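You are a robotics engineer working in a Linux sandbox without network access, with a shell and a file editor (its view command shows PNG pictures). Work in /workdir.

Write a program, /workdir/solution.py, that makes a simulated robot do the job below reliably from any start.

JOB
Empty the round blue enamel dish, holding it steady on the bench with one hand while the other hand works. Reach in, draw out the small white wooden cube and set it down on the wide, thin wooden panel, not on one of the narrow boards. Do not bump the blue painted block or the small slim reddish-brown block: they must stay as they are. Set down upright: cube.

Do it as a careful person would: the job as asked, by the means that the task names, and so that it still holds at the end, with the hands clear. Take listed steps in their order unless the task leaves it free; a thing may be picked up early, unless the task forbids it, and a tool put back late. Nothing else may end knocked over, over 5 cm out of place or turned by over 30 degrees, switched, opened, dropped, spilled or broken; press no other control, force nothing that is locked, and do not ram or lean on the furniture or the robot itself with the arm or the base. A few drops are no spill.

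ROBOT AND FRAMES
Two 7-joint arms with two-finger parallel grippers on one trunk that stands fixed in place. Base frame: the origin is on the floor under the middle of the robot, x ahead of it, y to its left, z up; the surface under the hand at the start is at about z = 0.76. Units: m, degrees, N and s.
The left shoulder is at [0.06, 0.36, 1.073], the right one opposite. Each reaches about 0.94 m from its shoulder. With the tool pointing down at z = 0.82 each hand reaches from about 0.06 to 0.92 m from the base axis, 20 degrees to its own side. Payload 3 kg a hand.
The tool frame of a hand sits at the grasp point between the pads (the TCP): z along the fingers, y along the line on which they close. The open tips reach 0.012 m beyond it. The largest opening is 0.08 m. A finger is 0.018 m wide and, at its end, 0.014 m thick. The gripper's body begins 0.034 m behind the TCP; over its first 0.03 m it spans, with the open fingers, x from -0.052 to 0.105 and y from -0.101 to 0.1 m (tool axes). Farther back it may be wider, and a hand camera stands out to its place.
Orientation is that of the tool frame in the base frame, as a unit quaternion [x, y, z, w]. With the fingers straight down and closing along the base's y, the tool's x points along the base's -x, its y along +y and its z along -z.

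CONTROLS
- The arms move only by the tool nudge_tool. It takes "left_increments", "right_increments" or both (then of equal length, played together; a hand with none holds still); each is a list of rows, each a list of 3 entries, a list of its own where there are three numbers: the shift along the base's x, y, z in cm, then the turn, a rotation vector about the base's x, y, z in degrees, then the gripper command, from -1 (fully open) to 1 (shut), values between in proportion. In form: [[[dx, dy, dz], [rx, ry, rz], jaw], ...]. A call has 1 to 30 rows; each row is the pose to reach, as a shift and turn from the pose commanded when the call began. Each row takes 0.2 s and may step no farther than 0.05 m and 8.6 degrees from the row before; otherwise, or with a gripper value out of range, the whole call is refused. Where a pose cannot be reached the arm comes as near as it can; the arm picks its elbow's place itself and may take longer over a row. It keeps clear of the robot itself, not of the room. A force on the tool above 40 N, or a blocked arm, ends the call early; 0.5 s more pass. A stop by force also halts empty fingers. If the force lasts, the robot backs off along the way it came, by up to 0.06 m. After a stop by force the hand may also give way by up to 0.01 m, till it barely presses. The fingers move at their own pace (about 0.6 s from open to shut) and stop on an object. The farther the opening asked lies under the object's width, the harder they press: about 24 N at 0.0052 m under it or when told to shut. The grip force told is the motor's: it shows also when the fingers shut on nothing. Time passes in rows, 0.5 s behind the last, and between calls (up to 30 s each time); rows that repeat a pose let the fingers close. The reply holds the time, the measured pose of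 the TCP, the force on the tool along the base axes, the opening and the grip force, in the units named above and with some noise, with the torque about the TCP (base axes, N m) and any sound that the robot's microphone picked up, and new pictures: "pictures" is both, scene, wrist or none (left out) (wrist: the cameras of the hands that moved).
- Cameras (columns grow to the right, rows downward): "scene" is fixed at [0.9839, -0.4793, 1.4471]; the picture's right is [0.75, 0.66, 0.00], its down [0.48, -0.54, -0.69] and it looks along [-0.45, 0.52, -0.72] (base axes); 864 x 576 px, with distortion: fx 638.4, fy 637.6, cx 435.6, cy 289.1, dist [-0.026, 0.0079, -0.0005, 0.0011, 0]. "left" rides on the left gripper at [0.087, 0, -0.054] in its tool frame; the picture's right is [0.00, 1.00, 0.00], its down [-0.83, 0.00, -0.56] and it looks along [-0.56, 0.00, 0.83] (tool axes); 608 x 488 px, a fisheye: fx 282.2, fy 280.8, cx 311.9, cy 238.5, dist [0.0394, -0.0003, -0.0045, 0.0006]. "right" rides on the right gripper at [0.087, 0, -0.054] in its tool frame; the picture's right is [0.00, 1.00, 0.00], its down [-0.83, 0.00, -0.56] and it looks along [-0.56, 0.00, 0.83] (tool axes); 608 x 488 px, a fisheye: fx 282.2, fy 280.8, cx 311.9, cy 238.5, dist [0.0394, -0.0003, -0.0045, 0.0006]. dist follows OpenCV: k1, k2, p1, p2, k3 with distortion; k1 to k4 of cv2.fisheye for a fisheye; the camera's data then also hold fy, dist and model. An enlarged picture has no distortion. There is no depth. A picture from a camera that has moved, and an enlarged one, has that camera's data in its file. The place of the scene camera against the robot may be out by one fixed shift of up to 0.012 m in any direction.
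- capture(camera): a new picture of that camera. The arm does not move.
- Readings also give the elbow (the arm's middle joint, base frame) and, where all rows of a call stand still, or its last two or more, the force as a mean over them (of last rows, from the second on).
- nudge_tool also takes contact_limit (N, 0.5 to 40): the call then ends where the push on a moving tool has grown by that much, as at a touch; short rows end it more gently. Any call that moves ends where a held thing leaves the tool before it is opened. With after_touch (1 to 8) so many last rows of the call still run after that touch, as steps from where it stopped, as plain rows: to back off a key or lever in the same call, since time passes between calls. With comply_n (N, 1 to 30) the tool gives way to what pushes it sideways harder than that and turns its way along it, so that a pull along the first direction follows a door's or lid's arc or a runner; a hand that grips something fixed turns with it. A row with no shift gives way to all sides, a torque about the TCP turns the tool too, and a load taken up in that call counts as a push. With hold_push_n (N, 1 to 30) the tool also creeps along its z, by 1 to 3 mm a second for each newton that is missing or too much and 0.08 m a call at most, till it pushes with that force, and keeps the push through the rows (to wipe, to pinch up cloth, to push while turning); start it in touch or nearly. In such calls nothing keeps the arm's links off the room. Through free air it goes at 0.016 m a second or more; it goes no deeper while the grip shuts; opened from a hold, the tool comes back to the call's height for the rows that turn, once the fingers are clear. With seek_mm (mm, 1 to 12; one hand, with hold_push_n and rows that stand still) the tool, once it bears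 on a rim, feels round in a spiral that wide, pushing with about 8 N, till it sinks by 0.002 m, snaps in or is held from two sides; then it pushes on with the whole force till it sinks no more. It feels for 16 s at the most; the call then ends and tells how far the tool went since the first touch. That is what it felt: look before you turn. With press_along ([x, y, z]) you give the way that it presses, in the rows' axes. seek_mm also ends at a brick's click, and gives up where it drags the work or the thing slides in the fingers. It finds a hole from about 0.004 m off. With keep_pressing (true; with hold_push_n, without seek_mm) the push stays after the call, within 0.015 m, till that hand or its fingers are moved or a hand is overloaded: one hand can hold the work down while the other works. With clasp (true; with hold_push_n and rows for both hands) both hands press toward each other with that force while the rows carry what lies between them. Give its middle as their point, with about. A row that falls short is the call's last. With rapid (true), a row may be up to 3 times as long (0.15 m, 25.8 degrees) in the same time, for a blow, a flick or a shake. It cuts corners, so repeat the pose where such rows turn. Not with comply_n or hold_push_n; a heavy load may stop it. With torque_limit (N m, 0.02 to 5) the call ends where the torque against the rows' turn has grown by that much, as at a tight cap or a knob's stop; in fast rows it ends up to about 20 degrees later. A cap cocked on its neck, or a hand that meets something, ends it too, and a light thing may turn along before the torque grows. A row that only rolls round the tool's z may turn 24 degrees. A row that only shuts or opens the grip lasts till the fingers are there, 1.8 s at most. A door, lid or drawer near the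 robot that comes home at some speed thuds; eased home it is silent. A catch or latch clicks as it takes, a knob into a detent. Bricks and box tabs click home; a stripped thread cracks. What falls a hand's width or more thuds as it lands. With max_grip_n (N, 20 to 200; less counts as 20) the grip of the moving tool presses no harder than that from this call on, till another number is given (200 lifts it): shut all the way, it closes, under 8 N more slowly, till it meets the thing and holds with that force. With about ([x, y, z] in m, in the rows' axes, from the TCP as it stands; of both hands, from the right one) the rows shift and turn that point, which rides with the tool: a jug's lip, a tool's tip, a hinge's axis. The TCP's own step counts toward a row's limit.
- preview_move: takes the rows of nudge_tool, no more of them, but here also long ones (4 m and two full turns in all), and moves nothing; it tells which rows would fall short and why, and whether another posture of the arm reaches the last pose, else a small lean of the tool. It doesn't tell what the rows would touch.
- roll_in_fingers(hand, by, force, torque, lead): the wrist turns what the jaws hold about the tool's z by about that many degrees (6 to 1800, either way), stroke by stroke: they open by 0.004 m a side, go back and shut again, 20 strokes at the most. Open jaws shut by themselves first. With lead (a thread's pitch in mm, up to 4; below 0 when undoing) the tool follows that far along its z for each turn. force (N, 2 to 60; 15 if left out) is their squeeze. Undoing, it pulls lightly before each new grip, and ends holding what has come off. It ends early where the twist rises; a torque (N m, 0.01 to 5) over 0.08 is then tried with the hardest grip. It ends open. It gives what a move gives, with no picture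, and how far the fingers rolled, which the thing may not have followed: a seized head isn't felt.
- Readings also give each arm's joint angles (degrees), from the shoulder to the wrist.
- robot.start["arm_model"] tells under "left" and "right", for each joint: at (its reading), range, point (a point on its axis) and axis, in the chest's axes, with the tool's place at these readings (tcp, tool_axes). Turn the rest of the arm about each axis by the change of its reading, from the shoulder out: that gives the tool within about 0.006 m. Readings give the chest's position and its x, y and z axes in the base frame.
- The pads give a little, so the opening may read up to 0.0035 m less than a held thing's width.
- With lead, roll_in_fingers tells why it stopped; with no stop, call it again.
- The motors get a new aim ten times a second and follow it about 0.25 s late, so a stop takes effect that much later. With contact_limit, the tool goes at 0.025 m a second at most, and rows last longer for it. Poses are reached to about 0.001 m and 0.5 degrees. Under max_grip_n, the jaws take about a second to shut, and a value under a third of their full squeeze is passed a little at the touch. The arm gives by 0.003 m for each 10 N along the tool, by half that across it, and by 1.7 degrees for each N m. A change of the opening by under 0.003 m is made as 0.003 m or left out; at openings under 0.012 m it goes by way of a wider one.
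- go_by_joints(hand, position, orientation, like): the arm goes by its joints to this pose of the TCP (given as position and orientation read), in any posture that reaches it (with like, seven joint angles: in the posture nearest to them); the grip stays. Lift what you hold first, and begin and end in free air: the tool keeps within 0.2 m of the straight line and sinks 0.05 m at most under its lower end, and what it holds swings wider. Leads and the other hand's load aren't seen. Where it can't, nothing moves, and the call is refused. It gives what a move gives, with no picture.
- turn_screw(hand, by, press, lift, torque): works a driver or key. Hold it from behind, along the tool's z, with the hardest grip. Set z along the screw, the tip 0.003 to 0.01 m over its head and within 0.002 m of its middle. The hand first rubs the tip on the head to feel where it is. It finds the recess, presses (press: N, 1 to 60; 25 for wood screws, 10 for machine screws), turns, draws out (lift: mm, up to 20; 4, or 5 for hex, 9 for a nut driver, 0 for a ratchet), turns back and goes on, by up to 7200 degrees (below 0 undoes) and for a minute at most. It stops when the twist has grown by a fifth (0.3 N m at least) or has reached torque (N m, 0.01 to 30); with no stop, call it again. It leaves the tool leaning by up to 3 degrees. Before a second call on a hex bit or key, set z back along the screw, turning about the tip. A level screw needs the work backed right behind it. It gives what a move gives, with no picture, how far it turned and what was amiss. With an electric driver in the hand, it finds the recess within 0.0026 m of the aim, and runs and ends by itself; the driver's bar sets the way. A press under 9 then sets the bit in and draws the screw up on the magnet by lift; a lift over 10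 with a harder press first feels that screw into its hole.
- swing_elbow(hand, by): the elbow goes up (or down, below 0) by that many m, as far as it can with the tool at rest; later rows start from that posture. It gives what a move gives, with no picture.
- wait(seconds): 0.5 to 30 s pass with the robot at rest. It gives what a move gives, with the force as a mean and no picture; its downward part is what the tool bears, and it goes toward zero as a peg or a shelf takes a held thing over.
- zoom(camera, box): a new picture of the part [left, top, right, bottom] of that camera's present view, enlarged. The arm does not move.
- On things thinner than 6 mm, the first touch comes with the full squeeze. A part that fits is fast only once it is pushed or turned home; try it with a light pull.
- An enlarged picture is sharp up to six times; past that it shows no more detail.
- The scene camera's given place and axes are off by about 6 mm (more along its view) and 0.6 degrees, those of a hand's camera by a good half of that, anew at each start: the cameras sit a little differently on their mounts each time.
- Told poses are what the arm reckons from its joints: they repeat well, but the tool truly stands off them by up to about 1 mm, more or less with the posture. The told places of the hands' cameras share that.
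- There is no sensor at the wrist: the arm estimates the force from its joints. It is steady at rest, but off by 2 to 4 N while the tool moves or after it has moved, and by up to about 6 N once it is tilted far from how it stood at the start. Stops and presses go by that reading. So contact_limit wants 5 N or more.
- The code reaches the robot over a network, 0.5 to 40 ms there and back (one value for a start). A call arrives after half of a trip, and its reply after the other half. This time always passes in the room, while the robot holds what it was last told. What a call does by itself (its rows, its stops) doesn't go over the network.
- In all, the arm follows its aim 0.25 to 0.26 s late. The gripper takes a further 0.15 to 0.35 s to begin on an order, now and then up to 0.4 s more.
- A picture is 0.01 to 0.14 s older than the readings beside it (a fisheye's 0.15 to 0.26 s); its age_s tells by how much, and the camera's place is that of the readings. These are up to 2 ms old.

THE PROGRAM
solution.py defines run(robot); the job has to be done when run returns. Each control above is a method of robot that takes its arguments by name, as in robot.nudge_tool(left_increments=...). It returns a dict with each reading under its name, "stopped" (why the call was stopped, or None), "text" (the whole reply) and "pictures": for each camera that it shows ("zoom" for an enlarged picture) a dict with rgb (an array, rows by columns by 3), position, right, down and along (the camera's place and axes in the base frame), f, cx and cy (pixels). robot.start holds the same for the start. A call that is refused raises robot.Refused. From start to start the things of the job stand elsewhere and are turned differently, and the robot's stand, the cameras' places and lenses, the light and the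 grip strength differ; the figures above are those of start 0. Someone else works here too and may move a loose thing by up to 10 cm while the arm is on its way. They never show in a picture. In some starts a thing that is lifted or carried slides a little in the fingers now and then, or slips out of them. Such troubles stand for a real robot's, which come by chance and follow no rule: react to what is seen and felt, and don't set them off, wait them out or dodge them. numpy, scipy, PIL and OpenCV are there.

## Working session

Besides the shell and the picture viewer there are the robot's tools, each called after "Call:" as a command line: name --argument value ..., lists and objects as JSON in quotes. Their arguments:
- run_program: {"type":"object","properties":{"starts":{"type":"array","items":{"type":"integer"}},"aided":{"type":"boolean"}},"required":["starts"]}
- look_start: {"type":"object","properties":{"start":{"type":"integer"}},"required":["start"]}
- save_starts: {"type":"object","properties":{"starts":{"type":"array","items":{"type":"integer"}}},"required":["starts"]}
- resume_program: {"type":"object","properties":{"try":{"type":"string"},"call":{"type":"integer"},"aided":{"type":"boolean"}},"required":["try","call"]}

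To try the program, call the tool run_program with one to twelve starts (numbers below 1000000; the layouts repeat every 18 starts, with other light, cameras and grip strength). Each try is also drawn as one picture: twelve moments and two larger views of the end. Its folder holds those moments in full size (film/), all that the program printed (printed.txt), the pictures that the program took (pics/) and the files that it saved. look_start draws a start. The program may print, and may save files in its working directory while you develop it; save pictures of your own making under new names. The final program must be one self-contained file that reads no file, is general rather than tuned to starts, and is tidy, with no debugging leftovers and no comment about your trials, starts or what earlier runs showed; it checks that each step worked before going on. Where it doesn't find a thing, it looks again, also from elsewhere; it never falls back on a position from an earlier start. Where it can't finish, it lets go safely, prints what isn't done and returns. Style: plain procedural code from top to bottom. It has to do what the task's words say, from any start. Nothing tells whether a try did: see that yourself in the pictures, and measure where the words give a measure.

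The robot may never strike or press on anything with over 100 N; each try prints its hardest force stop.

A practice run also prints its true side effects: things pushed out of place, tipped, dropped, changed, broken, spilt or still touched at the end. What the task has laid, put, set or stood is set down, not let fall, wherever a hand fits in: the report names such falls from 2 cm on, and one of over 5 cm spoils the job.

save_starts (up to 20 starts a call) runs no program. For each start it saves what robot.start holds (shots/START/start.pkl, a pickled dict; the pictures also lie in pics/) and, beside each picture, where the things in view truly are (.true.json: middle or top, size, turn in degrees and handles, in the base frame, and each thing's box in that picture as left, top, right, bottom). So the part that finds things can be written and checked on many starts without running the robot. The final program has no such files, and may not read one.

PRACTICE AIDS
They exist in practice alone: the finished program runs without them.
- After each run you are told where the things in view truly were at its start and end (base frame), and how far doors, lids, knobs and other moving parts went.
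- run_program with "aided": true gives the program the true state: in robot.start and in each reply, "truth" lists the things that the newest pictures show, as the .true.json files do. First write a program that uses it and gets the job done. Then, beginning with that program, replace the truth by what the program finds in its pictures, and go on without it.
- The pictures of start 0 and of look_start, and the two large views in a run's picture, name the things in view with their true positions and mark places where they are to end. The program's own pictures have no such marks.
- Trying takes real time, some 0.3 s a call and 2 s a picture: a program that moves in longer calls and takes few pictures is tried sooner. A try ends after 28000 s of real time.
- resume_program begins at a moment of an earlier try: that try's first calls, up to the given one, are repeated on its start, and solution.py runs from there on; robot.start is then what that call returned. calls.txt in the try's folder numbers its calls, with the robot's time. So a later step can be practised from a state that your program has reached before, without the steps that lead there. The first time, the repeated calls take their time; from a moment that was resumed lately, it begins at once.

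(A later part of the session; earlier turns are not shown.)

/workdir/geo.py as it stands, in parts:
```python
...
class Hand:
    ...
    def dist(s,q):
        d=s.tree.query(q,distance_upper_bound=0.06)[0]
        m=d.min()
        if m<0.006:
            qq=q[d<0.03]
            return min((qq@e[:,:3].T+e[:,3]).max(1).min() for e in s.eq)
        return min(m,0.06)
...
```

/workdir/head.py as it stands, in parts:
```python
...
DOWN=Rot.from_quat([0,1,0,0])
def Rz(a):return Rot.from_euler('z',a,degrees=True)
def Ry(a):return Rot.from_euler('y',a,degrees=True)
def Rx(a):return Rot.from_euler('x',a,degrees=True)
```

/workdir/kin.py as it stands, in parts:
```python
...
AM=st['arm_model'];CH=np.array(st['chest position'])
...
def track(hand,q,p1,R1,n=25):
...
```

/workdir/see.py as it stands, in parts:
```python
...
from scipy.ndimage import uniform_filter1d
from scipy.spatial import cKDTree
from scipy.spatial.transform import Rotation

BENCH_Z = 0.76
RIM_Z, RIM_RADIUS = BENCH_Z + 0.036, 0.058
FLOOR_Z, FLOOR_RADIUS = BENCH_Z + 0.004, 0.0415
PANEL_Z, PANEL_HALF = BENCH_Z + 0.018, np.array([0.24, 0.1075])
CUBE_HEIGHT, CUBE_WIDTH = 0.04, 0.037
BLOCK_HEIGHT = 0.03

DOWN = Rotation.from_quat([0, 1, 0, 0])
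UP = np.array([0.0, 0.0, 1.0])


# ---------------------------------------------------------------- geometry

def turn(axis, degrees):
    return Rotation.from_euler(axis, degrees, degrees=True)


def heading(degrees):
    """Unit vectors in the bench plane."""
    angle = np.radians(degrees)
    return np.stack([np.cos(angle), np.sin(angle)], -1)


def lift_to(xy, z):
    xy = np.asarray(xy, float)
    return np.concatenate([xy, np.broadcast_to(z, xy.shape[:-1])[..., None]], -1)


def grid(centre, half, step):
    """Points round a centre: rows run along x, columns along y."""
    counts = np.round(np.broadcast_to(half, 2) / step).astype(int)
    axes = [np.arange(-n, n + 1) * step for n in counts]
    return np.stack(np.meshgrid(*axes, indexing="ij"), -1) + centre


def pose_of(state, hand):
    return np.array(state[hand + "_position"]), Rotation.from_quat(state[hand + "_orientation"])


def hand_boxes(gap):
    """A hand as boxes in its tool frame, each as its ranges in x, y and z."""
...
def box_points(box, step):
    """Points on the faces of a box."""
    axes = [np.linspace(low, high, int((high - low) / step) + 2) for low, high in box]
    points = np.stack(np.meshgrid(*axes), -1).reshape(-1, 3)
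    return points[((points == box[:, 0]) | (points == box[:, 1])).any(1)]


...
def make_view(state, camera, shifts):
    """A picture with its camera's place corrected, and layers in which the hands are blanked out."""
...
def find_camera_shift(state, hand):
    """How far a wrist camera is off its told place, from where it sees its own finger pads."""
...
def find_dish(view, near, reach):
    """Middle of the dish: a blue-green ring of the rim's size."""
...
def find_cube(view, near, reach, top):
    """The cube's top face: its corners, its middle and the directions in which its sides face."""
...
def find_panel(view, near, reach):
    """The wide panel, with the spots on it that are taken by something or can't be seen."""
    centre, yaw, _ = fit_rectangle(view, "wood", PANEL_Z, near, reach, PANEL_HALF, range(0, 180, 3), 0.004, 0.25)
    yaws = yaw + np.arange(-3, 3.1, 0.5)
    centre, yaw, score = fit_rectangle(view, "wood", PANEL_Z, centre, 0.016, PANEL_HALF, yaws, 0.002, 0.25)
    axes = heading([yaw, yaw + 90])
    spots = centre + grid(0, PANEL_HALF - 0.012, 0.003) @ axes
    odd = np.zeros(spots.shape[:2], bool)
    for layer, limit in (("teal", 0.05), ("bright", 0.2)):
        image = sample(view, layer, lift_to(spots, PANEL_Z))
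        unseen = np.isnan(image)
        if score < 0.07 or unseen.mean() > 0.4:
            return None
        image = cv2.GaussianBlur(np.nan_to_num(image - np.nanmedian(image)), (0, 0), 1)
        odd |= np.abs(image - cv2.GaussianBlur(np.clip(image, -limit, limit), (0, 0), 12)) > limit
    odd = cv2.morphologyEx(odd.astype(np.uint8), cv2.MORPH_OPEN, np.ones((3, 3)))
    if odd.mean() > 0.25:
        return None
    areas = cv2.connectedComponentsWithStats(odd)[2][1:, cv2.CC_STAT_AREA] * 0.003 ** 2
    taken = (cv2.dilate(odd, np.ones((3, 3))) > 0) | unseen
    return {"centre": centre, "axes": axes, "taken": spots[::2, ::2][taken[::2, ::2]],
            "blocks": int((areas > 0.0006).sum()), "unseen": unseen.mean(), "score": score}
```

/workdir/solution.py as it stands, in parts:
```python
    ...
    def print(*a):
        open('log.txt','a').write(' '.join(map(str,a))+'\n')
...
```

```bash
cd /workdir && for s in 100 101 102 103 104 105 106 107 108 109 110 111; do echo == $s; python3 - <<E
import re,ast
L=open('runs/007_start$s/log.txt').read().split('\n')
o=[]
for a,b in zip(L[0::2],L[1::2]):
    tag=a.split()[0]
    if tag in('grip','lift','out','over','set'):
        m=re.findall(r'\(\[([^\]]*)\], ([-\d.]+), (\d+)\)',a)
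        c=[float(x) for x in m[1][0].split(',')]
        p=[float(x) for x in re.search(r'R \[([^\]]*)\]',b).group(1).split(',')]
        o.append('%s %s t%s %s'%(tag,[round((x-y)*1000) for x,y in zip(c,p)],m[1][2],b.split()[-2:]))
print(' | '.join(o))
E
done
```

```text
== 100
grip [0, 6, -9] t0 ['0.0394', '37.6'] | lift [0, 6, -10] t1 ['0.0394', '37.0'] | out [0, 6, -9] t0 ['0.0394', '37.1'] | over [-1, 6, -10] t0 ['0.0394', '36.3'] | set [0, 6, -9] t0 ['0.0394', '36.9']
== 101
grip [1, 6, -11] t0 ['0.0391', '23.9'] | lift [0, 6, -10] t0 ['0.0391', '23.9'] | out [0, 6, -11] t0 ['0.0391', '24.2'] | over [1, 6, -10] t0 ['0.0391', '24.3'] | set [0, 6, -11] t0 ['0.0391', '24.2']
== 102
grip [0, 6, -9] t0 ['0.0394', '31.7'] | lift [0, 7, -10] t0 ['0.0394', '31.9'] | out [0, 7, -9] t0 ['0.0394', '31.4'] | over [0, 6, -9] t0 ['0.0394', '32.3'] | set [0, 7, -9] t0 ['0.0394', '32.3']
== 103
grip [0, 7, -10] t0 ['0.0391', '25.4'] | lift [1, 6, -10] t0 ['0.0391', '25.2'] | out [0, 7, -10] t0 ['0.0391', '24.8'] | over [1, 7, -10] t0 ['0.0391', '25.1'] | set [1, 6, -10] t0 ['0.0391', '24.8']
== 104
grip [0, 7, -10] t0 ['0.0396', '25.0'] | lift [0, 8, -10] t0 ['0.0396', '25.5'] | out [0, 7, -10] t0 ['0.0396', '25.0'] | over [0, 8, -10] t1 ['0.0396', '25.0'] | set [0, 8, -10] t0 ['0.0392', '24.8']
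== 105
grip [1, 7, -9] t0 ['0.0392', '27.9'] | lift [0, 7, -9] t1 ['0.0392', '28.0'] | out [0, 7, -10] t0 ['0.0392', '27.7'] | over [0, 7, -10] t0 ['0.0392', '27.9'] | set [1, 7, -9] t0 ['0.0392', '28.1']
== 106
grip [0, 5, -10] t0 ['0.0393', '36.9'] | lift [0, 6, -10] t0 ['0.0393', '36.4'] | out [0, 6, -10] t1 ['0.0393', '36.6'] | over [0, 6, -10] t0 ['0.0393', '37.0'] | set [0, 5, -10] t0 ['0.0393', '37.4']
== 107
grip [0, 6, -11] t1 ['0.0391', '30.1'] | lift [1, 6, -11] t0 ['0.0391', '29.9'] | out [0, 6, -10] t0 ['0.0391', '30.0'] | over [0, 5, -11] t0 ['0.0391', '29.5'] | set [0, 5, -10] t0 ['0.0391', '30.1']
== 108
grip [0, 6, -9] t0 ['0.0394', '23.3'] | lift [0, 6, -9] t0 ['0.0394', '23.4'] | out [1, 6, -9] t0 ['0.0394', '23.0'] | over [0, 7, -9] t0 ['0.0394', '23.3'] | set [0, 6, -9] t0 ['0.0394', '23.5']
== 109
grip [0, 6, -10] t0 ['0.0392', '28.0'] | lift [1, 6, -9] t1 ['0.0392', '28.6'] | out [0, 6, -10] t1 ['0.0392', '28.0'] | over [0, 6, -10] t1 ['0.0392', '28.0'] | set [1, 6, -10] t0 ['0.0392', '27.6']
== 110
grip [1, 6, -10] t0 ['0.0391', '30.1'] | lift [1, 6, -11] t0 ['0.0391', '29.6'] | out [1, 6, -10] t0 ['0.0391', '30.1'] | over [1, 6, -10] t0 ['0.0391', '29.8'] | set [2, 6, -10] t0 ['0.0391', '29.5']
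== 111
grip [0, 7, -10] t0 ['0.0392', '36.1'] | lift [0, 7, -9] t0 ['0.0392', '35.5'] | out [0, 7, -10] t0 ['0.0392', '36.0'] | over [0, 7, -10] t0 ['0.0392', '35.9'] | set [0, 7, -10] t0 ['0.0392', '36.4']
```

```bash
cd /workdir && cat > t5.py <<'E'
from kin import *
def margin(h,q):
    lim=np.array(AM[h]['range']);return np.minimum(q-lim[:,0],lim[:,1]-q).min()
def pinch(d,psi):
    R=Rz(psi)*Rx(-20)*Ry(57)*DOWN
    return d+Rz(psi).apply([-.004,.0537,.787])-R.apply([-.009,0,.012]),R
print(AM['left']['range'])
for d in ([.36,.02],[.436,.02],[.48,-.03],[.5,.07],[.6,-.03],[.6,.06],[.68,-.08]):
    d=np.array(d+[0]);o=[]
    for psi in range(-20,141,15):
        q,*_=track('left',AM['left']['at'],d+[0.03,.25,1.0],Rz(60)*Ry(30)*DOWN)
        p,R=pinch(d,psi)
        q,*_=track('left',q,p+[0,0.03,.12],R);q,e,ea,pts=track('left',q,p,R)
        o.append('%d:%s'%(psi,'%d'%margin('left',q) if e<.002 and ea<1 else 'X'))
    print(d[:2],'L',' '.join(o));o=[]
    for lean in range(-180,11,15):
        q,*_=track('right',AM['right']['at'],d+[0.06,-.11,.97],Rz(-90)*Ry(43)*DOWN)
        R=Rz(lean)*Ry(43)*DOWN;p=d+[0,0,.794]
        q,*_=track('right',q,p+R.apply([0,0,-.16]),R);q,e,ea,pts=track('right',q,p,R)
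        o.append('%d:%s'%(lean,'%d'%margin('right',q) if e<.002 and ea<1 else 'X'))
    print(d[:2],'R',' '.join(o))
E
python3 t5.py; cat cam.py | head -30; nproc
```

```text
[[-164.0, 164.0], [-99.0, 99.0], [-164.0, 164.0], [6.0, 174.0], [-164.0, 164.0], [-33.0, 179.0], [-209.0, 119.0]]
[0.36 0.02] L -20:59 -5:56 10:46 25:38 40:30 55:24 70:19 85:17 100:2 115:X 130:X
[0.36 0.02] R -180:0 -165:0 -150:0 -135:0 -120:0 -105:19 -90:35 -75:36 -60:38 -45:41 -30:47 -15:52 0:58
[0.436 0.02 ] L -20:49 -5:55 10:60 25:51 40:42 55:34 70:29 85:27 100:13 115:X 130:X
[0.436 0.02 ] R -180:0 -165:0 -150:0 -135:5 -120:7 -105:36 -90:43 -75:44 -60:48 -45:53 -30:59 -15:59 0:55
[ 0.48 -0.03] L -20:38 -5:45 10:52 25:59 40:53 55:45 70:40 85:38 100:14 115:X 130:X
[ 0.48 -0.03] R -180:0 -165:0 -150:1 -135:0 -120:22 -105:44 -90:44 -75:46 -60:50 -45:56 -30:61 -15:58 0:54
[0.5  0.07] L -20:43 -5:49 10:55 25:60 40:50 55:42 70:35 85:31 100:28 115:4 130:X
[0.5  0.07] R -180:0 -165:0 -150:0 -135:1 -120:19 -105:47 -90:54 -75:59 -60:59 -45:55 -30:51 -15:47 0:X
[ 0.6  -0.03] L -20:X -5:X 10:32 25:43 40:50 55:56 70:59 85:56 100:31 115:4 130:X
[ 0.6  -0.03] R -180:0 -165:0 -150:1 -135:20 -120:47 -105:54 -90:60 -75:57 -60:54 -45:50 -30:45 -15:34 0:X
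[0.6  0.06] L -20:X -5:25 10:38 25:47 40:54 55:60 70:52 85:47 100:39 115:14 130:X
[0.6  0.06] R -180:1 -165:0 -150:1 -135:17 -120:39 -105:47 -90:54 -75:52 -60:48 -45:43 -30:34 -15:X 0:X
[ 0.68 -0.08] L -20:X -5:X 10:X 25:X 40:34 55:43 70:48 85:49 100:44 115:12 130:0
[ 0.68 -0.08] R -180:0 -165:0 -150:16 -135:41 -120:50 -105:55 -90:53 -75:50 -60:45 -45:37 -30:21 -15:X 0:X
import numpy as np, json, cv2
from PIL import Image
def load(f):
    c=json.load(open(f.replace('.png','.json')))
    c={k:(np.array(v) if isinstance(v,list) else v) for k,v in c.items()}
    c['rgb']=np.array(Image.open(f).convert('RGB'));return c
def project(c,P):
    v=np.asarray(P,float)-c['position']
    x,y,z=v@c['right'],v@c['down'],v@c['along']
    d=c.get('dist')
    if c.get('model')=='fisheye':
        r=np.hypot(x,y)+1e-12;t=np.arctan2(r,z);t2=t*t
        s=t*(1+t2*(d[0]+t2*(d[1]+t2*(d[2]+t2*d[3]))))/r
        a,b=x*s,y*s
    else:
        a,b=x/z,y/z
        if d is not None:
            r2=a*a+b*b;k=1+r2*(d[0]+r2*(d[1]+r2*d[4]))
            a,b=a*k+2*d[2]*a*b+d[3]*(r2+2*a*a),b*k+d[2]*(r2+2*b*b)+2*d[3]*a*b
    return np.stack([c['cx']+c['f']*a,c['cy']+c.get('fy',c['f'])*b],-1)
def plane(c,o,u,v,w,h,res):
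    a,b=np.meshgrid((np.arange(w)-w/2)*res,(np.arange(h)-h/2)*res)
    P=np.array(o)+a[...,None]*np.array(u)+b[...,None]*np.array(v)
    uv=project(c,P).astype(np.float32)
    return cv2.remap(c['rgb'],uv[...,0],uv[...,1],cv2.INTER_CUBIC)
def grid(im,res,step=0.01):
    im=im.copy();h,w=im.shape[:2];s=step/res
    o=im.copy()
    for k in range(-40,41):
        col=(255,255,0) if k%5==0 else (0,255,0)
2
```

```bash
cd /workdir && python3 - <<'E'
s=open('see.py').read()
s=s.replace("from scipy.spatial import cKDTree\n","")
s=s.replace('''BLOCK_HEIGHT = 0.03

DOWN = Rotation.from_quat([0, 1, 0, 0])
UP = np.array([0.0, 0.0, 1.0])
''','''BLOCK_HEIGHT = 0.03

DOWN = Rotation.from_quat([0, 1, 0, 0])
UP = np.array([0.0, 0.0, 1.0])
SHOULDER = {"left": np.array([0.06, 0.36, 1.073]), "right": np.array([0.06, -0.36, 1.073])}
WRIST_REACH = 0.705
FULL_GAP, RIM_GAP, NARROW_GAP = 0.08, 0.018, 0.012
TOUCH = 6
PASSES = 10


class Setback(Exception):
    """A step has not worked."""
''')
a=s.index('    areas = cv2.connectedComponentsWithStats(odd)')
s=s[:a]+'''    spans = cv2.connectedComponentsWithStats(odd)[2][1:, [cv2.CC_STAT_WIDTH, cv2.CC_STAT_HEIGHT]]
    if odd.mean() > 0.25 or spans.max(initial=0) * 0.003 > 0.22:
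        return None
    taken = (cv2.dilate(odd, np.ones((3, 3))) > 0) | unseen
    return {"centre": centre, "axes": axes, "taken": spots[::2, ::2][taken[::2, ::2]], "score": score}
'''
s=s.replace('''    if odd.mean() > 0.25:
        return None
''','')
open('see.py','w').write(s)
E
cat > act.py <<'E'


# ---------------------------------------------------------------- planning

def leaning(lean, tilt):
    """The hand leant from the vertical towards a heading, with its camera on top."""
    return turn("z", lean) * turn("y", tilt) * DOWN


def backed(pose, distance, rise=0.0):
    """The pose drawn back along the fingers and raised."""
    return pose[0] - pose[1].apply(distance * UP) + rise * UP, pose[1]


def between(start, end, share):
    spin = (end[1] * start[1].inv()).as_rotvec()
    return start[0] + share * (end[0] - start[0]), Rotation.from_rotvec(share * spin) * start[1]


def spare_reach(hand, pose):
    """How much farther the wrist could be from the shoulder."""
    x, y, z = pose[1].inv().apply(SHOULDER[hand] - backed(pose, 0.207)[0])
    return WRIST_REACH - np.hypot(np.hypot(x, y) - 0.088, z)


def surface_points(pose, boxes, step):
    return pose[0] + pose[1].apply(np.vstack([box_points(box, step) for box in boxes]))


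def clearance(pose, boxes, points):
    """Least distance between boxes at a pose and points."""
    local = pose[1].inv().apply(points - pose[0]).astype(np.float32)
    limits = np.asarray(boxes, np.float32)[..., None]
    outside = np.maximum(np.maximum(limits[:, :, 0] - local.T, local.T - limits[:, :, 1]), 0)
    return float(np.sqrt((outside ** 2).sum(1).min()))


def support(scene, spot):
    """What lies under a spot, and its height."""
    if np.linalg.norm(spot - scene["dish"]) < RIM_RADIUS:
        return "dish", FLOOR_Z
    if edge_room(scene["panel"], spot) > 0:
        return "panel", PANEL_Z
    return "bench", BENCH_Z


def edge_room(panel, spot):
    return (PANEL_HALF - np.abs(panel["axes"] @ (spot - panel["centre"]))).min()


def block_spots(scene):
    """Spots of the panel that are taken by anything but the cube."""
    taken = scene["panel"]["taken"]
    return taken[np.linalg.norm(taken - scene["cube"]["centre"], axis=1) > 0.045]


def obstacle_points(scene):
    """The wall of the dish, the edge of the panel and whatever stands on it."""
    spokes = heading(np.arange(0, 360, 4))
    rings = np.linspace((FLOOR_RADIUS, FLOOR_Z), (RIM_RADIUS, RIM_Z), 8)
    points = [lift_to(scene["dish"] + radius * spokes, z) for radius, z in rings]
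    edge = box_points(np.outer(np.append(PANEL_HALF, 1), [-1, 1])[:2], 0.008)
    points.append(lift_to(scene["panel"]["centre"] + edge @ scene["panel"]["axes"], PANEL_Z))
    points += [lift_to(block_spots(scene), PANEL_Z + share * BLOCK_HEIGHT) for share in (0.5, 1)]
    return np.vstack(points)


def grasp_options(scene):
    """Ways for the right hand to take the cube by two sides without touching anything else."""
    cube, obstacles = scene["cube"], obstacle_points(scene)
    options = []
    for side in range(4):
        closing = heading(cube["faces"][side - 3]) - heading(cube["faces"][side - 1])
        closing /= np.linalg.norm(closing)
        lean = np.degrees(np.arctan2(-closing[0], closing[1]))
        if not -122 <= lean <= -18:
            continue
        across = (cube["corners"] - cube["centre"]) @ closing
        middle = cube["centre"] + closing * (across.min() + across.max()) / 2
        gap = np.ptp(across) + 0.012
        for tilt, back, depth in itertools.product((25, 31, 37, 43, 49), (0, 0.006), (0.01, 0.005, 0.001)):
            pose = lift_to(middle + back * heading(lean), cube["top"] - depth), leaning(lean, tilt)
            room = clearance(pose, hand_boxes(gap), obstacles)
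            if room > 0.001 and spare_reach("right", pose) > 0:
                options.append({"pose": pose, "gap": gap, "lean": lean, "depth": depth, "room": room})
    return options


def best_grasp(options, left_pose):
    """The deepest grasp that leaves good room to the obstacles and to the left hand, or None."""
    left = surface_points(left_pose, hand_boxes(0.003), 0.01)
    best = None
    for option in options:
        apart = clearance(option["pose"], hand_boxes(option["gap"]), left)
        merit = np.tanh(min(option["room"] / 0.004, apart / 0.016)) + 30 * option["depth"]
        if apart > 0.006 and (best is None or merit > best["merit"]):
            best = dict(option, merit=merit)
    return best


def pinch_pose(dish, bearing):
    """The left hand laid low, its pads in line with the flared wall and just over the rim."""
    rotation = turn("z", bearing) * turn("x", -20) * turn("y", 57) * DOWN
    pad_corner = turn("z", bearing).apply([-0.004, RIM_RADIUS - 0.0043, RIM_Z - 0.009])
    return lift_to(dish, 0.0) + pad_corner - rotation.apply([-0.009, 0, 0.012]), rotation


def plan_pinch(scene):
    """Where on the rim to hold the dish so that the right hand has the best way to the cube."""
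    cube, options = scene["cube"], grasp_options(scene)
    shares = np.linspace(0, 1, 12)[:, None, None]
    outline = (shares * cube["corners"] + (1 - shares) * np.roll(cube["corners"], 1, 0)).reshape(-1, 2)
    cube_points = np.vstack([lift_to(outline, cube["top"] - depth) for depth in (0, 0.008, 0.016)])
    others = np.vstack([lift_to(block_spots(scene), PANEL_Z + BLOCK_HEIGHT), cube_points])
    best, best_merit = None, 0.0
    for bearing in range(5, 102, 8):
        pose = pinch_pose(scene["dish"], bearing)
        room = clearance(pose, hand_boxes(RIM_GAP), others)
        grasp = best_grasp(options, pose) if room > 0 and spare_reach("left", pose) > 0 else None
        if grasp and grasp["merit"] * np.tanh(room / 0.002) > best_merit:
            best, best_merit = bearing, grasp["merit"] * np.tanh(room / 0.002)
    if best is None:
        raise Setback("there is no room for both hands at the dish")
    return best


def plan_landing(scene, grasp, left):
    """The pose of the right hand that stands the cube on a free part of the panel."""
    cube, panel, obstacles = scene["cube"], scene["panel"], obstacle_points(scene)
    offset = grasp["pose"][0] - lift_to(cube["centre"], cube["top"] - CUBE_HEIGHT)
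    boxes, blocks = hand_boxes(grasp["gap"] + 0.01), block_spots(scene)
    best, best_merit = None, 0.0
    for spot in (panel["centre"] + grid(0, PANEL_HALF - 0.06, 0.015) @ panel["axes"]).reshape(-1, 2):
        free = np.linalg.norm(blocks - spot, axis=1).min(initial=1) - CUBE_WIDTH
        for lean in (-90, -105, -120) if free > 0.005 else ():
            swing = turn("z", lean - grasp["lean"])
            pose = lift_to(spot, PANEL_Z) + swing.apply(offset), swing * grasp["pose"][1]
            margins = np.array([free / 0.03, clearance(pose, boxes, obstacles) / 0.01,
                                clearance(pose, boxes, left) / 0.025, spare_reach("right", pose) / 0.01])
            merit = np.tanh(np.maximum(margins, 0)).prod() / (1 + np.linalg.norm(spot - cube["centre"]))
            if margins.min() > 0.4 and merit > best_merit:
                best, best_merit = pose, merit
    if best is None:
        raise Setback("no free spot of the panel is in reach")
    return best


def plan_route(scene, grasp, landing, left):
    """Poses that take the cube up, round the left hand and low over the bench to above its landing."""
    cube, obstacles, boxes = scene["cube"], obstacle_points(scene), hand_boxes(grasp["gap"] - 0.012)
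    start, rotation = grasp["pose"]
    foot = lift_to(cube["centre"], cube["top"] - CUBE_HEIGHT)
    cube_box = [[(-CUBE_WIDTH / 2, CUBE_WIDTH / 2)] * 2 + [(0, CUBE_HEIGHT)]]
    away = lift_to(heading(grasp["lean"]), 0.0)

    def risk(first, second):
        total = np.linalg.norm(second[0] - first[0])
        for share in np.linspace(0, 1, 9)[1:]:
            pose = between(first, second, share)
            swing = pose[1] * rotation.inv()
            carried = pose[0] + swing.apply(foot - start), swing * turn("z", grasp["lean"])
            margins = np.array([clearance(pose, boxes, left) / 0.007, clearance(pose, boxes, obstacles) / 0.003,
                                clearance(carried, cube_box, obstacles) / 0.002])
            total += np.exp(-margins).sum() + 100 * (margins[0] < 0.7)
        return total

    routes = []
    for height, back, detour in itertools.product((RIM_Z + 0.012, RIM_Z + 0.026), (0, 0.011, 0.022), (0, 0.04, 0.08)):
        lifted = start + back * away + (height - foot[2]) * UP, rotation
        above = backed(landing, 0, height - PANEL_Z)
        via = lifted[0] + 0.25 * (above[0] - lifted[0]) + detour * away, rotation
        poses = [grasp["pose"], lifted, via, above]
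        routes.append((sum(map(risk, poses, poses[1:])) + 40 * (height - RIM_Z), poses[1:]))
    cost, route = min(routes, key=lambda entry: entry[0])
    if cost > 100:
        raise Setback("there is no way past the left hand")
    return route


# ---------------------------------------------------------------- moving and looking

def drive(rig, hand, pose, gap, step=0.035, **options):
    """Go straight to a pose; tells why the move was stopped, or None."""
    position, rotation = pose_of(rig["state"], hand)
    shift, spin = pose[0] - position, (pose[1] * rotation.inv()).as_rotvec(degrees=True)
    count = int(np.ceil(max(np.linalg.norm(shift) / step, np.linalg.norm(spin) / 7, 1)))
    jaw = float(1 - 2 * gap / FULL_GAP)
    rows = [[(100 * share * shift).tolist(), (share * spin).tolist(), jaw] for share in np.arange(1, count + 1) / count]
    rig["state"] = rig["robot"].nudge_tool(**{hand + "_increments": rows}, **options)
    return rig["state"]["stopped"]


def move(rig, hand, pose, gap, **options):
    """Go to a pose through free air and check that the hand is there."""
    stopped = drive(rig, hand, pose, gap, **options)
    position, rotation = pose_of(rig["state"], hand)
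    if stopped or np.linalg.norm(position - pose[0]) > 0.005 or (rotation * pose[1].inv()).magnitude() > 0.05:
        raise Setback(f"the {hand} hand fell short of its pose ({stopped or 'out of reach'})")


def reach_in(rig, hand, pose, gap):
    """Go slowly to a pose among things; a touch well before it is a setback."""
    for _ in range(2):
        drive(rig, hand, pose, gap, contact_limit=TOUCH)
        if np.linalg.norm(pose_of(rig["state"], hand)[0] - pose[0]) < 0.003:
            return
    raise Setback(f"the {hand} hand met something on its way in")


def set_gap(rig, hand, gap, **options):
    rows = [[[0, 0, 0], [0, 0, 0], float(1 - 2 * gap / FULL_GAP)]] * 3
    rig["state"] = rig["robot"].nudge_tool(**{hand + "_increments": rows}, **options)


def holds(rig, hand, least, most):
    """Whether the fingers press on something of a width in this range."""
    return least < rig["state"][hand + "_finger_gap"] < most and rig["state"][hand + "_grip_force"] > 8


def holds_dish(rig):
    return holds(rig, "left", 0.0008, 0.008)


def holds_cube(rig):
    return holds(rig, "right", 0.025, 0.055)


def look(rig, camera):
    rig["state"] = rig["robot"].capture(camera=camera)
    return make_view(rig["state"], camera, rig["shifts"])


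def calibrate(rig, hand):
    """Learn where a wrist camera sits, trying against other backgrounds if need be."""
    for _ in range(3):
        shift = find_camera_shift(rig["state"], hand)
        if shift is not None:
            rig["shifts"][hand] = shift
            return
        position = pose_of(rig["state"], hand)[0]
        move(rig, hand, (position + [-0.04, np.sign(position[1]) * 0.03, 0], DOWN), FULL_GAP)
        look(rig, hand)
    rig["shifts"][hand] = np.zeros(3)


def locate_dish(rig):
    """The dish's rough place, from any camera and then from over other parts of the bench."""
    for spot in (None, (0.45, -0.15), (0.65, -0.15), (0.55, -0.35)):
        if spot:
            move(rig, "right", (lift_to(spot, 1.03), DOWN), FULL_GAP)
        for camera in ("right", "left", "scene"):
            dish = find_dish(look(rig, camera), (0.55, 0.0), (0.3, 0.4))
            if dish is not None:
                return dish
    raise Setback("the dish was not found")


def locate_cube(view, scene, near, reach):
    """The cube, measured at the height of whatever it stands on."""
    rough = find_cube(view, near, reach, FLOOR_Z + CUBE_HEIGHT + 0.004)
    return rough and find_cube(view, rough["centre"], 0.015, support(scene, rough["centre"])[1] + CUBE_HEIGHT)


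def survey(rig, dish):
    """Find dish, panel and cube with the right camera from above, from several places if need be."""
    scene = {"dish": None, "panel": None, "cube": None}
    for offset in ((0.06, -0.11, 0.97), (0.11, -0.14, 1.0), (0.0, -0.09, 0.95), (0.05, -0.18, 1.02)):
        move(rig, "right", (lift_to(dish, 0.0) + offset, leaning(-90, 43)), NARROW_GAP)
        view = look(rig, "right")
        if scene["dish"] is None:
            scene["dish"] = dish if holds_dish(rig) else find_dish(view, dish, 0.13)
        scene["panel"] = scene["panel"] or find_panel(view, dish + [0.1, 0], 0.3)
        if scene["dish"] is not None and scene["panel"]:
            scene["cube"] = locate_cube(view, scene, (dish + scene["panel"]["centre"]) / 2, 0.26)
        if scene["cube"]:
            return scene
    raise Setback("not found: " + ", ".join(name for name, found in scene.items() if found is None))


# ---------------------------------------------------------------- the job

def park_left(rig, dish):
    """Let go of the dish if it is held, and take the left hand up and aside."""
    pose = pose_of(rig["state"], "left")
    if pose[0][2] < RIM_Z + 0.1:
        set_gap(rig, "left", RIM_GAP)
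        move(rig, "left", backed(pose, 0, 0.03), RIM_GAP)
        move(rig, "left", backed(pose, 0.03, 0.1), RIM_GAP)
    move(rig, "left", (lift_to(dish + [0.02, 0.24], 1.0), pinch_pose(dish, 45)[1]), RIM_GAP)


def park_right(rig, dish):
    """Set down what the right hand holds, and take the hand up and aside."""
    pose = pose_of(rig["state"], "right")
    if holds_cube(rig):
        drive(rig, "right", (lift_to(pose[0][:2], BENCH_Z + 0.02), pose[1]), 0, contact_limit=TOUCH)
        set_gap(rig, "right", rig["state"]["right_finger_gap"] + 0.014)
        pose = pose_of(rig["state"], "right")
    if pose[0][2] < RIM_Z + 0.1:
        move(rig, "right", backed(pose, 0.12, 0.02), rig["state"]["right_finger_gap"])
    if dish is not None:
        move(rig, "right", (lift_to(dish + [0.02, -0.24], 1.0), leaning(-90, 43)), NARROW_GAP)


def hold_dish(rig, scene):
    """Pinch the rim with the left hand, after a close look at where the dish is now."""
    bearing, dish = plan_pinch(scene), scene["dish"]
    park_right(rig, dish)
    for rise, reach in ((0.11, 0.12), (0.035, 0.02)):
        move(rig, "left", backed(pinch_pose(dish, bearing), 0, rise), RIM_GAP)
        seen = find_dish(look(rig, "left"), dish, reach)
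        if seen is None or np.linalg.norm(seen - dish) > 0.012:
            raise Setback("the dish is not where it was")
        dish = seen
    move(rig, "left", backed(pinch_pose(dish, bearing), 0, 0.015), RIM_GAP)
    reach_in(rig, "left", pinch_pose(dish, bearing), RIM_GAP)
    set_gap(rig, "left", 0, max_grip_n=20)
    if not holds_dish(rig):
        raise Setback("the left hand missed the rim")
    scene["dish"] = dish


def take_cube(rig, scene, grasp):
    """Look at the cube closely, reach in and grip it; returns the grasp that was made."""
    left_pose = pose_of(rig["state"], "left")
    move(rig, "right", backed(grasp["pose"], 0.15, 0.02), grasp["gap"])
    for _ in range(3):
        aim = backed(grasp["pose"], 0.07)
        move(rig, "right", aim, grasp["gap"])
        scene["cube"] = find_cube(look(rig, "right"), scene["cube"]["centre"], 0.015, scene["cube"]["top"])
        grasp = scene["cube"] and best_grasp(grasp_options(scene), left_pose)
        if not grasp:
            raise Setback("the cube can't be taken as it was seen")
        if (grasp["pose"][1] * aim[1].inv()).magnitude() < 0.25:
            break
    move(rig, "right", backed(grasp["pose"], 0.04), grasp["gap"])
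    reach_in(rig, "right", grasp["pose"], grasp["gap"])
    set_gap(rig, "right", 0)
    if not holds_cube(rig):
        raise Setback("the right hand missed the cube")
    return grasp


def carry_cube(rig, scene, grasp):
    """Draw the cube out, carry it to the panel and lower it till it stands."""
    left = surface_points(pose_of(rig["state"], "left"), hand_boxes(0.003), 0.01)
    landing = plan_landing(scene, grasp, left)
    for pose in plan_route(scene, grasp, landing, left):
        move(rig, "right", pose, 0, step=0.025)
        if not holds_cube(rig):
            raise Setback("the cube has left the fingers")
    heights = [np.inf, landing[0][2]]
    for _ in range(4):
        touched = drive(rig, "right", backed(landing, 0, -0.012), 0, contact_limit=TOUCH)
        height = rig["state"]["right_position"][2]
        if not holds_cube(rig):
            raise Setback("the cube has left the fingers")
        if touched and np.abs(np.array(heights) - height).min() < 0.004:
            set_gap(rig, "right", grasp["gap"] + 0.008)
            return
        heights.append(height)
    raise Setback("the panel was not felt under the cube")


def do_job(rig):
    """Each pass looks at the bench anew and takes the next step that is needed."""
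    for hand in ("left", "right"):
        calibrate(rig, hand)
    rig["dish"] = locate_dish(rig)
    park_left(rig, rig["dish"])
    set_down = False
    for _ in range(PASSES):
        try:
            scene = survey(rig, rig["dish"])
            rig["dish"], spot = scene["dish"], scene["cube"]["centre"]
            grasp = best_grasp(grasp_options(scene), pose_of(rig["state"], "left"))
            if edge_room(scene["panel"], spot) > 0.035 and (set_down or not grasp):
                return
            if support(scene, spot)[0] == "dish" and not (holds_dish(rig) and grasp):
                park_left(rig, rig["dish"])
                hold_dish(rig, scene)
                rig["dish"] = scene["dish"]
                continue
            if not grasp:
                park_left(rig, rig["dish"])
                raise Setback("there is no room to take the cube")
            set_down = False
            carry_cube(rig, scene, take_cube(rig, scene, grasp))
            set_down = True
        except Setback as setback:
            print("Trying again:", setback)
            if not holds_dish(rig):
                park_left(rig, rig["dish"])
        park_right(rig, None)
    raise Setback("too many steps have failed")


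def run(robot):
    rig = {"robot": robot, "state": robot.start, "shifts": {}, "dish": None}
    try:
        do_job(rig)
        print("The dish is empty and the cube stands on the panel.")
    except (Setback, robot.Refused) as trouble:
        print("Not done: the cube has not been stood on the panel;", trouble)
    for park in (park_right, park_left) if rig["dish"] is not None else ():
        try:
            park(rig, rig["dish"])
        except (Setback, robot.Refused) as trouble:
            print("Not done: a hand is not clear;", trouble)
E
cat > dbg.py <<'E'


# ---------------------------------------------------------------- DEV ONLY
import pickle, time, sys, traceback
_run = run
def L(*a): open('log.txt','a').write(' '.join(map(str,a))+'\n')
def r3(v): return None if v is None else np.round(np.asarray(v,float),4).tolist()
TR={}
def note(r):
    for t in r.get('truth') or []: TR[t['name']]=t
class Proxy:
    def __init__(s,robot): s.r=robot; s.start=robot.start; s.Refused=robot.Refused; s.n=0; note(robot.start); s.hook=None
    def __getattr__(s,name):
        def call(**k):
            who=[f.name for f in traceback.extract_stack()[:-1] if f.name not in('run','_run','<module>','call','drive','w')][-2:]
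            if s.hook:
                r=s.hook(s,name,k,who)
                if r is not None: return r
            if name=='nudge_tool' and PICS and 'right_increments' in k and 'carry_cube' in who: k['pictures']='wrist'
            r=getattr(s.r,name)(**k); s.n+=1; s.last=r; note(r)
            if r.get('pictures'): pickle.dump({a:b for a,b in r.items()},open('st%03d.pkl'%s.n,'wb'))
            h='left' if 'left_increments' in k else 'right'
            T=[(n[:4],t['centre'],t['yaw'],t['tilt']) for t in r.get('truth') or [] for n in [t['name']] if n in('enamel dish','cube offcut')]
            L(s.n,r['time_s'],name[:3],'/'.join(who),k.get('camera',h),r[h+'_position'],'F',r[h+'_wrist_force'],'gap',r[h+'_finger_gap'],r[h+'_grip_force'],(r['stopped'] or '')[:70],*T)
            return r
        return call
def spy(name,fmt):
    f=globals()[name]
    def w(*a,**k):
        t=time.time();o=f(*a,**k);L('   ',name,None if o is None else fmt(o),'%.1fs'%(time.time()-t));return o
    globals()[name]=w
def err(n,v,key='centre'): return np.round((v-np.array(TR[n][key][:2]))*1e3,1).tolist() if n in TR else r3(v)
spy('find_dish',lambda o:err('enamel dish',o))
spy('find_cube',lambda o:(err('cube offcut',o['centre']),o['top'],r3(o['faces'])))
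spy('find_panel',lambda o:(err('spare panel',o['centre']),round(float(o['score']),2),len(o['taken'])))
spy('find_camera_shift',r3)
spy('plan_pinch',lambda o:o)
spy('take_cube',lambda o:{k:(r3(v) if k!='pose' else (r3(v[0]),round(float(np.degrees(np.arccos(-v[1].apply(UP)[2])))))) for k,v in o.items()})
spy('plan_landing',lambda o:(r3(o[0]),r3(np.degrees(np.arctan2(*(-o[1].apply(UP))[1::-1])))))
spy('plan_route',lambda o:[r3(p[0]) for p in o])
PICS=True
HOOK=None
def run(robot):
    p=Proxy(robot);p.hook=HOOK
    _run(p)
E
cat > build.sh <<'E'
#!/bin/sh
cd /workdir; cat see.py act.py "$@" > solution.py; python3 -m py_compile solution.py && wc -l solution.py
E
chmod +x build.sh
python3 - <<'E'
s=open('/workdir/see.py').read()
s=s.replace("points = np.stack(np.meshgrid(*axes), -1).reshape(-1, 3)","points = np.stack(np.meshgrid(*axes), -1).reshape(-1, len(box))")
open('/workdir/see.py','w').write(s)
s=open('/workdir/act.py').read()
s=s.replace("box_points(np.outer(np.append(PANEL_HALF, 1), [-1, 1])[:2], 0.008)","box_points(np.outer(PANEL_HALF, [-1, 1]), 0.008)")
open('/workdir/act.py','w').write(s)
E
./build.sh && cp solution.py sol.py && cat > t6.py <<'E'
from sol import *
import time
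def mk(dish,off=(0,0),yaw=0,pan=None,top=0.804):
    dish=np.array(dish);c=np.array([(.021,-.019),(.017,.017),(-.017,.014),(-.017,-.025)])[[0,1,2,3]]
    R=heading([yaw,yaw+90]);c=(c-[0.001,-0.002])@R+dish+off
    pc=dish+[.235,0] if pan is None else np.array(pan)
    taken=np.vstack([grid(pc+[-.005,.139+.01],(.036,.066),.006).reshape(-1,2),grid(pc+[.008,-.142],(.024,.044),.006).reshape(-1,2)])
    return dict(dish=dish,cube=dict(centre=c.mean(0),corners=c,faces=np.array([6.3,95,180,279])+yaw,top=top),panel=dict(centre=pc,axes=heading([90,180]),taken=taken))
def show(sc,route=True):
    t=time.time()
    try:
        b=plan_pinch(sc);lp=pinch_pose(sc['dish'],b);g=best_grasp(grasp_options(sc),lp);t1=time.time()-t
        left=surface_points(lp,hand_boxes(.003),.01)
        o='b %d lean %.0f tilt %.0f depth %.3f room %.4f apart %.3f'%(b,g['lean'],np.degrees(np.arccos(-g['pose'][1].apply(UP)[2])),g['depth'],g['room'],clearance(g['pose'],hand_boxes(g['gap']),left))
        if route:
            la=plan_landing(sc,g,left);ro=plan_route(sc,g,la,left);d=lift_to(sc['dish'],0.)
            ps=[g['pose']]+ro+[la];m=min(clearance(between(a,b_,s),hand_boxes(.04),left) for a,b_ in zip(ps,ps[1:]) for s in np.linspace(0,1,20))
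            o+=' land %s lean %.0f route %s minapart %.3f'%(np.round(la[0]-d,3),np.degrees(np.arctan2(*(-la[1].apply(UP))[1::-1])),[np.round(p[0]-d,3).tolist() for p in ro[:2]],m)
        return o+' %.1f %.1fs'%(t1,time.time()-t)
    except Setback as e: return str(e)
if __name__=='__main__':
    for d in ((.436,.02),(.5,.007),(.6,.06),(.6,-.03)): print(d,show(mk(d)))
    for yaw in range(10,90,15): print(yaw,show(mk((.55,.02),yaw=yaw)))
    for a in range(0,360,45): print('off',a,show(mk((.55,.02),off=0.017*heading(a))))
E
python3 t6.py
```

```text
665 solution.py
(0.436, 0.02) b 53 lean -87 tilt 49 depth 0.010 room 0.0030 apart 0.014 land [ 0.203 -0.006  0.808] lean -105 route [[0.002, -0.029, 0.838], [0.056, -0.103, 0.838]] minapart 0.014 0.2 0.7s
(0.5, 0.007) b 53 lean -87 tilt 49 depth 0.010 room 0.0030 apart 0.014 land [ 0.203 -0.006  0.808] lean -105 route [[0.002, -0.029, 0.838], [0.056, -0.103, 0.838]] minapart 0.014 0.2 0.7s
(0.6, 0.06) b 53 lean -87 tilt 49 depth 0.010 room 0.0030 apart 0.014 land [ 0.203 -0.021  0.808] lean -105 route [[0.002, -0.029, 0.838], [0.054, -0.067, 0.838]] minapart 0.014 0.2 0.7s
(0.6, -0.03) b 53 lean -87 tilt 49 depth 0.010 room 0.0030 apart 0.014 land [ 0.203 -0.006  0.808] lean -105 route [[0.002, -0.029, 0.838], [0.056, -0.103, 0.838]] minapart 0.014 0.2 0.7s
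10 b 61 lean -77 tilt 49 depth 0.010 room 0.0031 apart 0.013 land [ 0.203 -0.006  0.808] lean -105 route [[0.007, -0.029, 0.838], [0.065, -0.062, 0.838]] minapart 0.013 0.2 0.7s
25 b 77 lean -62 tilt 49 depth 0.010 room 0.0030 apart 0.013 land [ 0.203 -0.006  0.808] lean -105 route [[0.014, -0.026, 0.838], [0.08, -0.056, 0.838]] minapart 0.013 0.3 0.7s
40 b 93 lean -47 tilt 49 depth 0.010 room 0.0030 apart 0.014 land [ 0.203 -0.006  0.808] lean -105 route [[0.02, -0.021, 0.838], [0.093, -0.047, 0.838]] minapart 0.014 0.3 0.7s
55 b 101 lean -32 tilt 49 depth 0.010 room 0.0032 apart 0.013 land [ 0.203 -0.006  0.808] lean -105 route [[0.025, -0.016, 0.838], [0.137, -0.055, 0.838]] minapart 0.013 0.5 1.0s
70 b 37 lean -103 tilt 49 depth 0.010 room 0.0031 apart 0.012 land [ 0.19  -0.021  0.808] lean -90 route [[-0.005, -0.028, 0.838], [0.026, -0.104, 0.838]] minapart 0.012 0.3 0.7s
85 b 53 lean -88 tilt 49 depth 0.010 room 0.0030 apart 0.012 land [ 0.203 -0.006  0.808] lean -105 route [[0.002, -0.028, 0.838], [0.055, -0.102, 0.838]] minapart 0.012 0.2 0.7s
off 0 there is no room for both hands at the dish
off 45 b 61 lean -87 tilt 49 depth 0.001 room 0.0020 apart 0.008 land [ 0.188 -0.021  0.817] lean -105 route [[0.014, -0.017, 0.847], [0.062, -0.098, 0.847]] minapart 0.008 0.1 0.6s
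off 90 there is no room for both hands at the dish
off 135 there is no room for both hands at the dish
off 180 there is no room for both hands at the dish
off 225 b 29 lean -87 tilt 49 depth 0.001 room 0.0021 apart 0.013 land [ 0.19  -0.015  0.817] lean -90 route [[-0.011, -0.024, 0.847], [0.043, -0.102, 0.847]] minapart 0.012 0.1 0.5s
off 270 b 45 lean -87 tilt 49 depth 0.001 room 0.0058 apart 0.023 land [ 0.19  -0.015  0.817] lean -90 route [[0.001, -0.029, 0.847], [0.052, -0.106, 0.847]] minapart 0.017 0.2 0.6s
off 315 b 37 lean -87 tilt 49 depth 0.001 room 0.0025 apart 0.011 land [ 0.19  -0.015  0.817] lean -90 route [[0.013, -0.035, 0.861], [0.062, -0.11, 0.861]] minapart 0.009 0.1 0.5s
```

```bash
cd /workdir && cat > t7.py <<'E'
from t6 import *
import geo
A=geo.Hand(0.052);B=geo.Hand(0.003)
sc=mk((.55,.02));op=[o for o in grasp_options(sc) if o['depth']==0.01]
for o in op:
    t=np.degrees(np.arccos(-o['pose'][1].apply(UP)[2]));s='tilt %.0f y %.3f room %.4f |'%(t,o['pose'][0][1]-.02,o['room'])
    for b in (29,37,45,53,61):
        lp=pinch_pose(sc['dish'],b);left=surface_points(lp,hand_boxes(.003),.01);bx=hand_boxes(o['gap'])
        d=[clearance(o['pose'],[x],left) for x in bx]
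        h=A.dist(o['pose'][1].inv().apply(lp[1].apply(B.pts)+lp[0]-o['pose'][0]))
        s+=' b%d %.3f(#%d) hull %.3f'%(b,min(d),np.argmin(d),h)
    print(s)
cube=sc['cube']
shares = np.linspace(0, 1, 12)[:, None, None]
outline = (shares * cube["corners"] + (1 - shares) * np.roll(cube["corners"], 1, 0)).reshape(-1, 2)
cp = np.vstack([lift_to(outline, cube["top"] - depth) for depth in (0, 0.008, 0.016)])
for b in range(5,102,8): print(b,[round(clearance(pinch_pose(sc['dish'],b),hand_boxes(g),cp),4) for g in (.018,.014,.012)])
E
python3 t7.py
```

```text
tilt 25 y -0.001 room 0.0092 | b29 0.000(#0) hull -0.008 b37 0.000(#0) hull -0.001 b45 0.000(#5) hull -0.002 b53 0.000(#5) hull -0.004 b61 0.000(#5) hull -0.006
tilt 25 y -0.007 room 0.0083 | b29 0.000(#0) hull -0.002 b37 0.000(#0) hull 0.002 b45 0.000(#5) hull -0.001 b53 0.000(#5) hull -0.002 b61 0.000(#5) hull -0.005
tilt 31 y -0.001 room 0.0090 | b29 0.000(#0) hull -0.004 b37 0.000(#0) hull 0.003 b45 0.001(#5) hull 0.003 b53 0.000(#5) hull -0.000 b61 0.000(#5) hull -0.002
tilt 31 y -0.007 room 0.0075 | b29 0.000(#0) hull 0.002 b37 0.003(#5) hull 0.009 b45 0.001(#5) hull 0.003 b53 0.000(#5) hull 0.001 b61 0.000(#5) hull -0.001
tilt 37 y -0.001 room 0.0074 | b29 0.000(#0) hull 0.001 b37 0.002(#0) hull 0.007 b45 0.005(#5) hull 0.010 b53 0.001(#5) hull 0.006 b61 0.001(#5) hull 0.002
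tilt 37 y -0.007 room 0.0068 | b29 0.001(#0) hull 0.007 b37 0.006(#5) hull 0.013 b45 0.003(#5) hull 0.011 b53 0.003(#5) hull 0.008 b61 0.001(#5) hull 0.004
tilt 43 y -0.001 room 0.0054 | b29 0.000(#0) hull 0.005 b37 0.006(#0) hull 0.011 b45 0.006(#5) hull 0.013 b53 0.006(#5) hull 0.009 b61 0.003(#5) hull 0.004
tilt 43 y -0.007 room 0.0050 | b29 0.005(#0) hull 0.010 b37 0.009(#5) hull 0.017 b45 0.009(#5) hull 0.017 b53 0.007(#5) hull 0.014 b61 0.007(#5) hull 0.010
tilt 49 y -0.001 room 0.0036 | b29 0.004(#0) hull 0.009 b37 0.010(#0) hull 0.015 b45 0.010(#5) hull 0.012 b53 0.008(#8) hull 0.008 b61 0.004(#8) hull 0.003
tilt 49 y -0.007 room 0.0030 | b29 0.009(#0) hull 0.014 b37 0.013(#5) hull 0.021 b45 0.013(#5) hull 0.018 b53 0.014(#5) hull 0.014 b61 0.010(#8) hull 0.009
5 [0.0123, 0.0139, 0.0148]
13 [0.0137, 0.0153, 0.0162]
21 [0.0123, 0.0142, 0.0151]
29 [0.0102, 0.0121, 0.013]
37 [0.0086, 0.0105, 0.0115]
45 [0.0084, 0.0103, 0.0113]
53 [0.0092, 0.011, 0.0119]
61 [0.0101, 0.0111, 0.0116]
69 [0.0087, 0.01, 0.0107]
77 [0.0089, 0.0104, 0.0113]
85 [0.0106, 0.0122, 0.0131]
93 [0.0124, 0.0141, 0.0149]
101 [0.0128, 0.0148, 0.0158]
```

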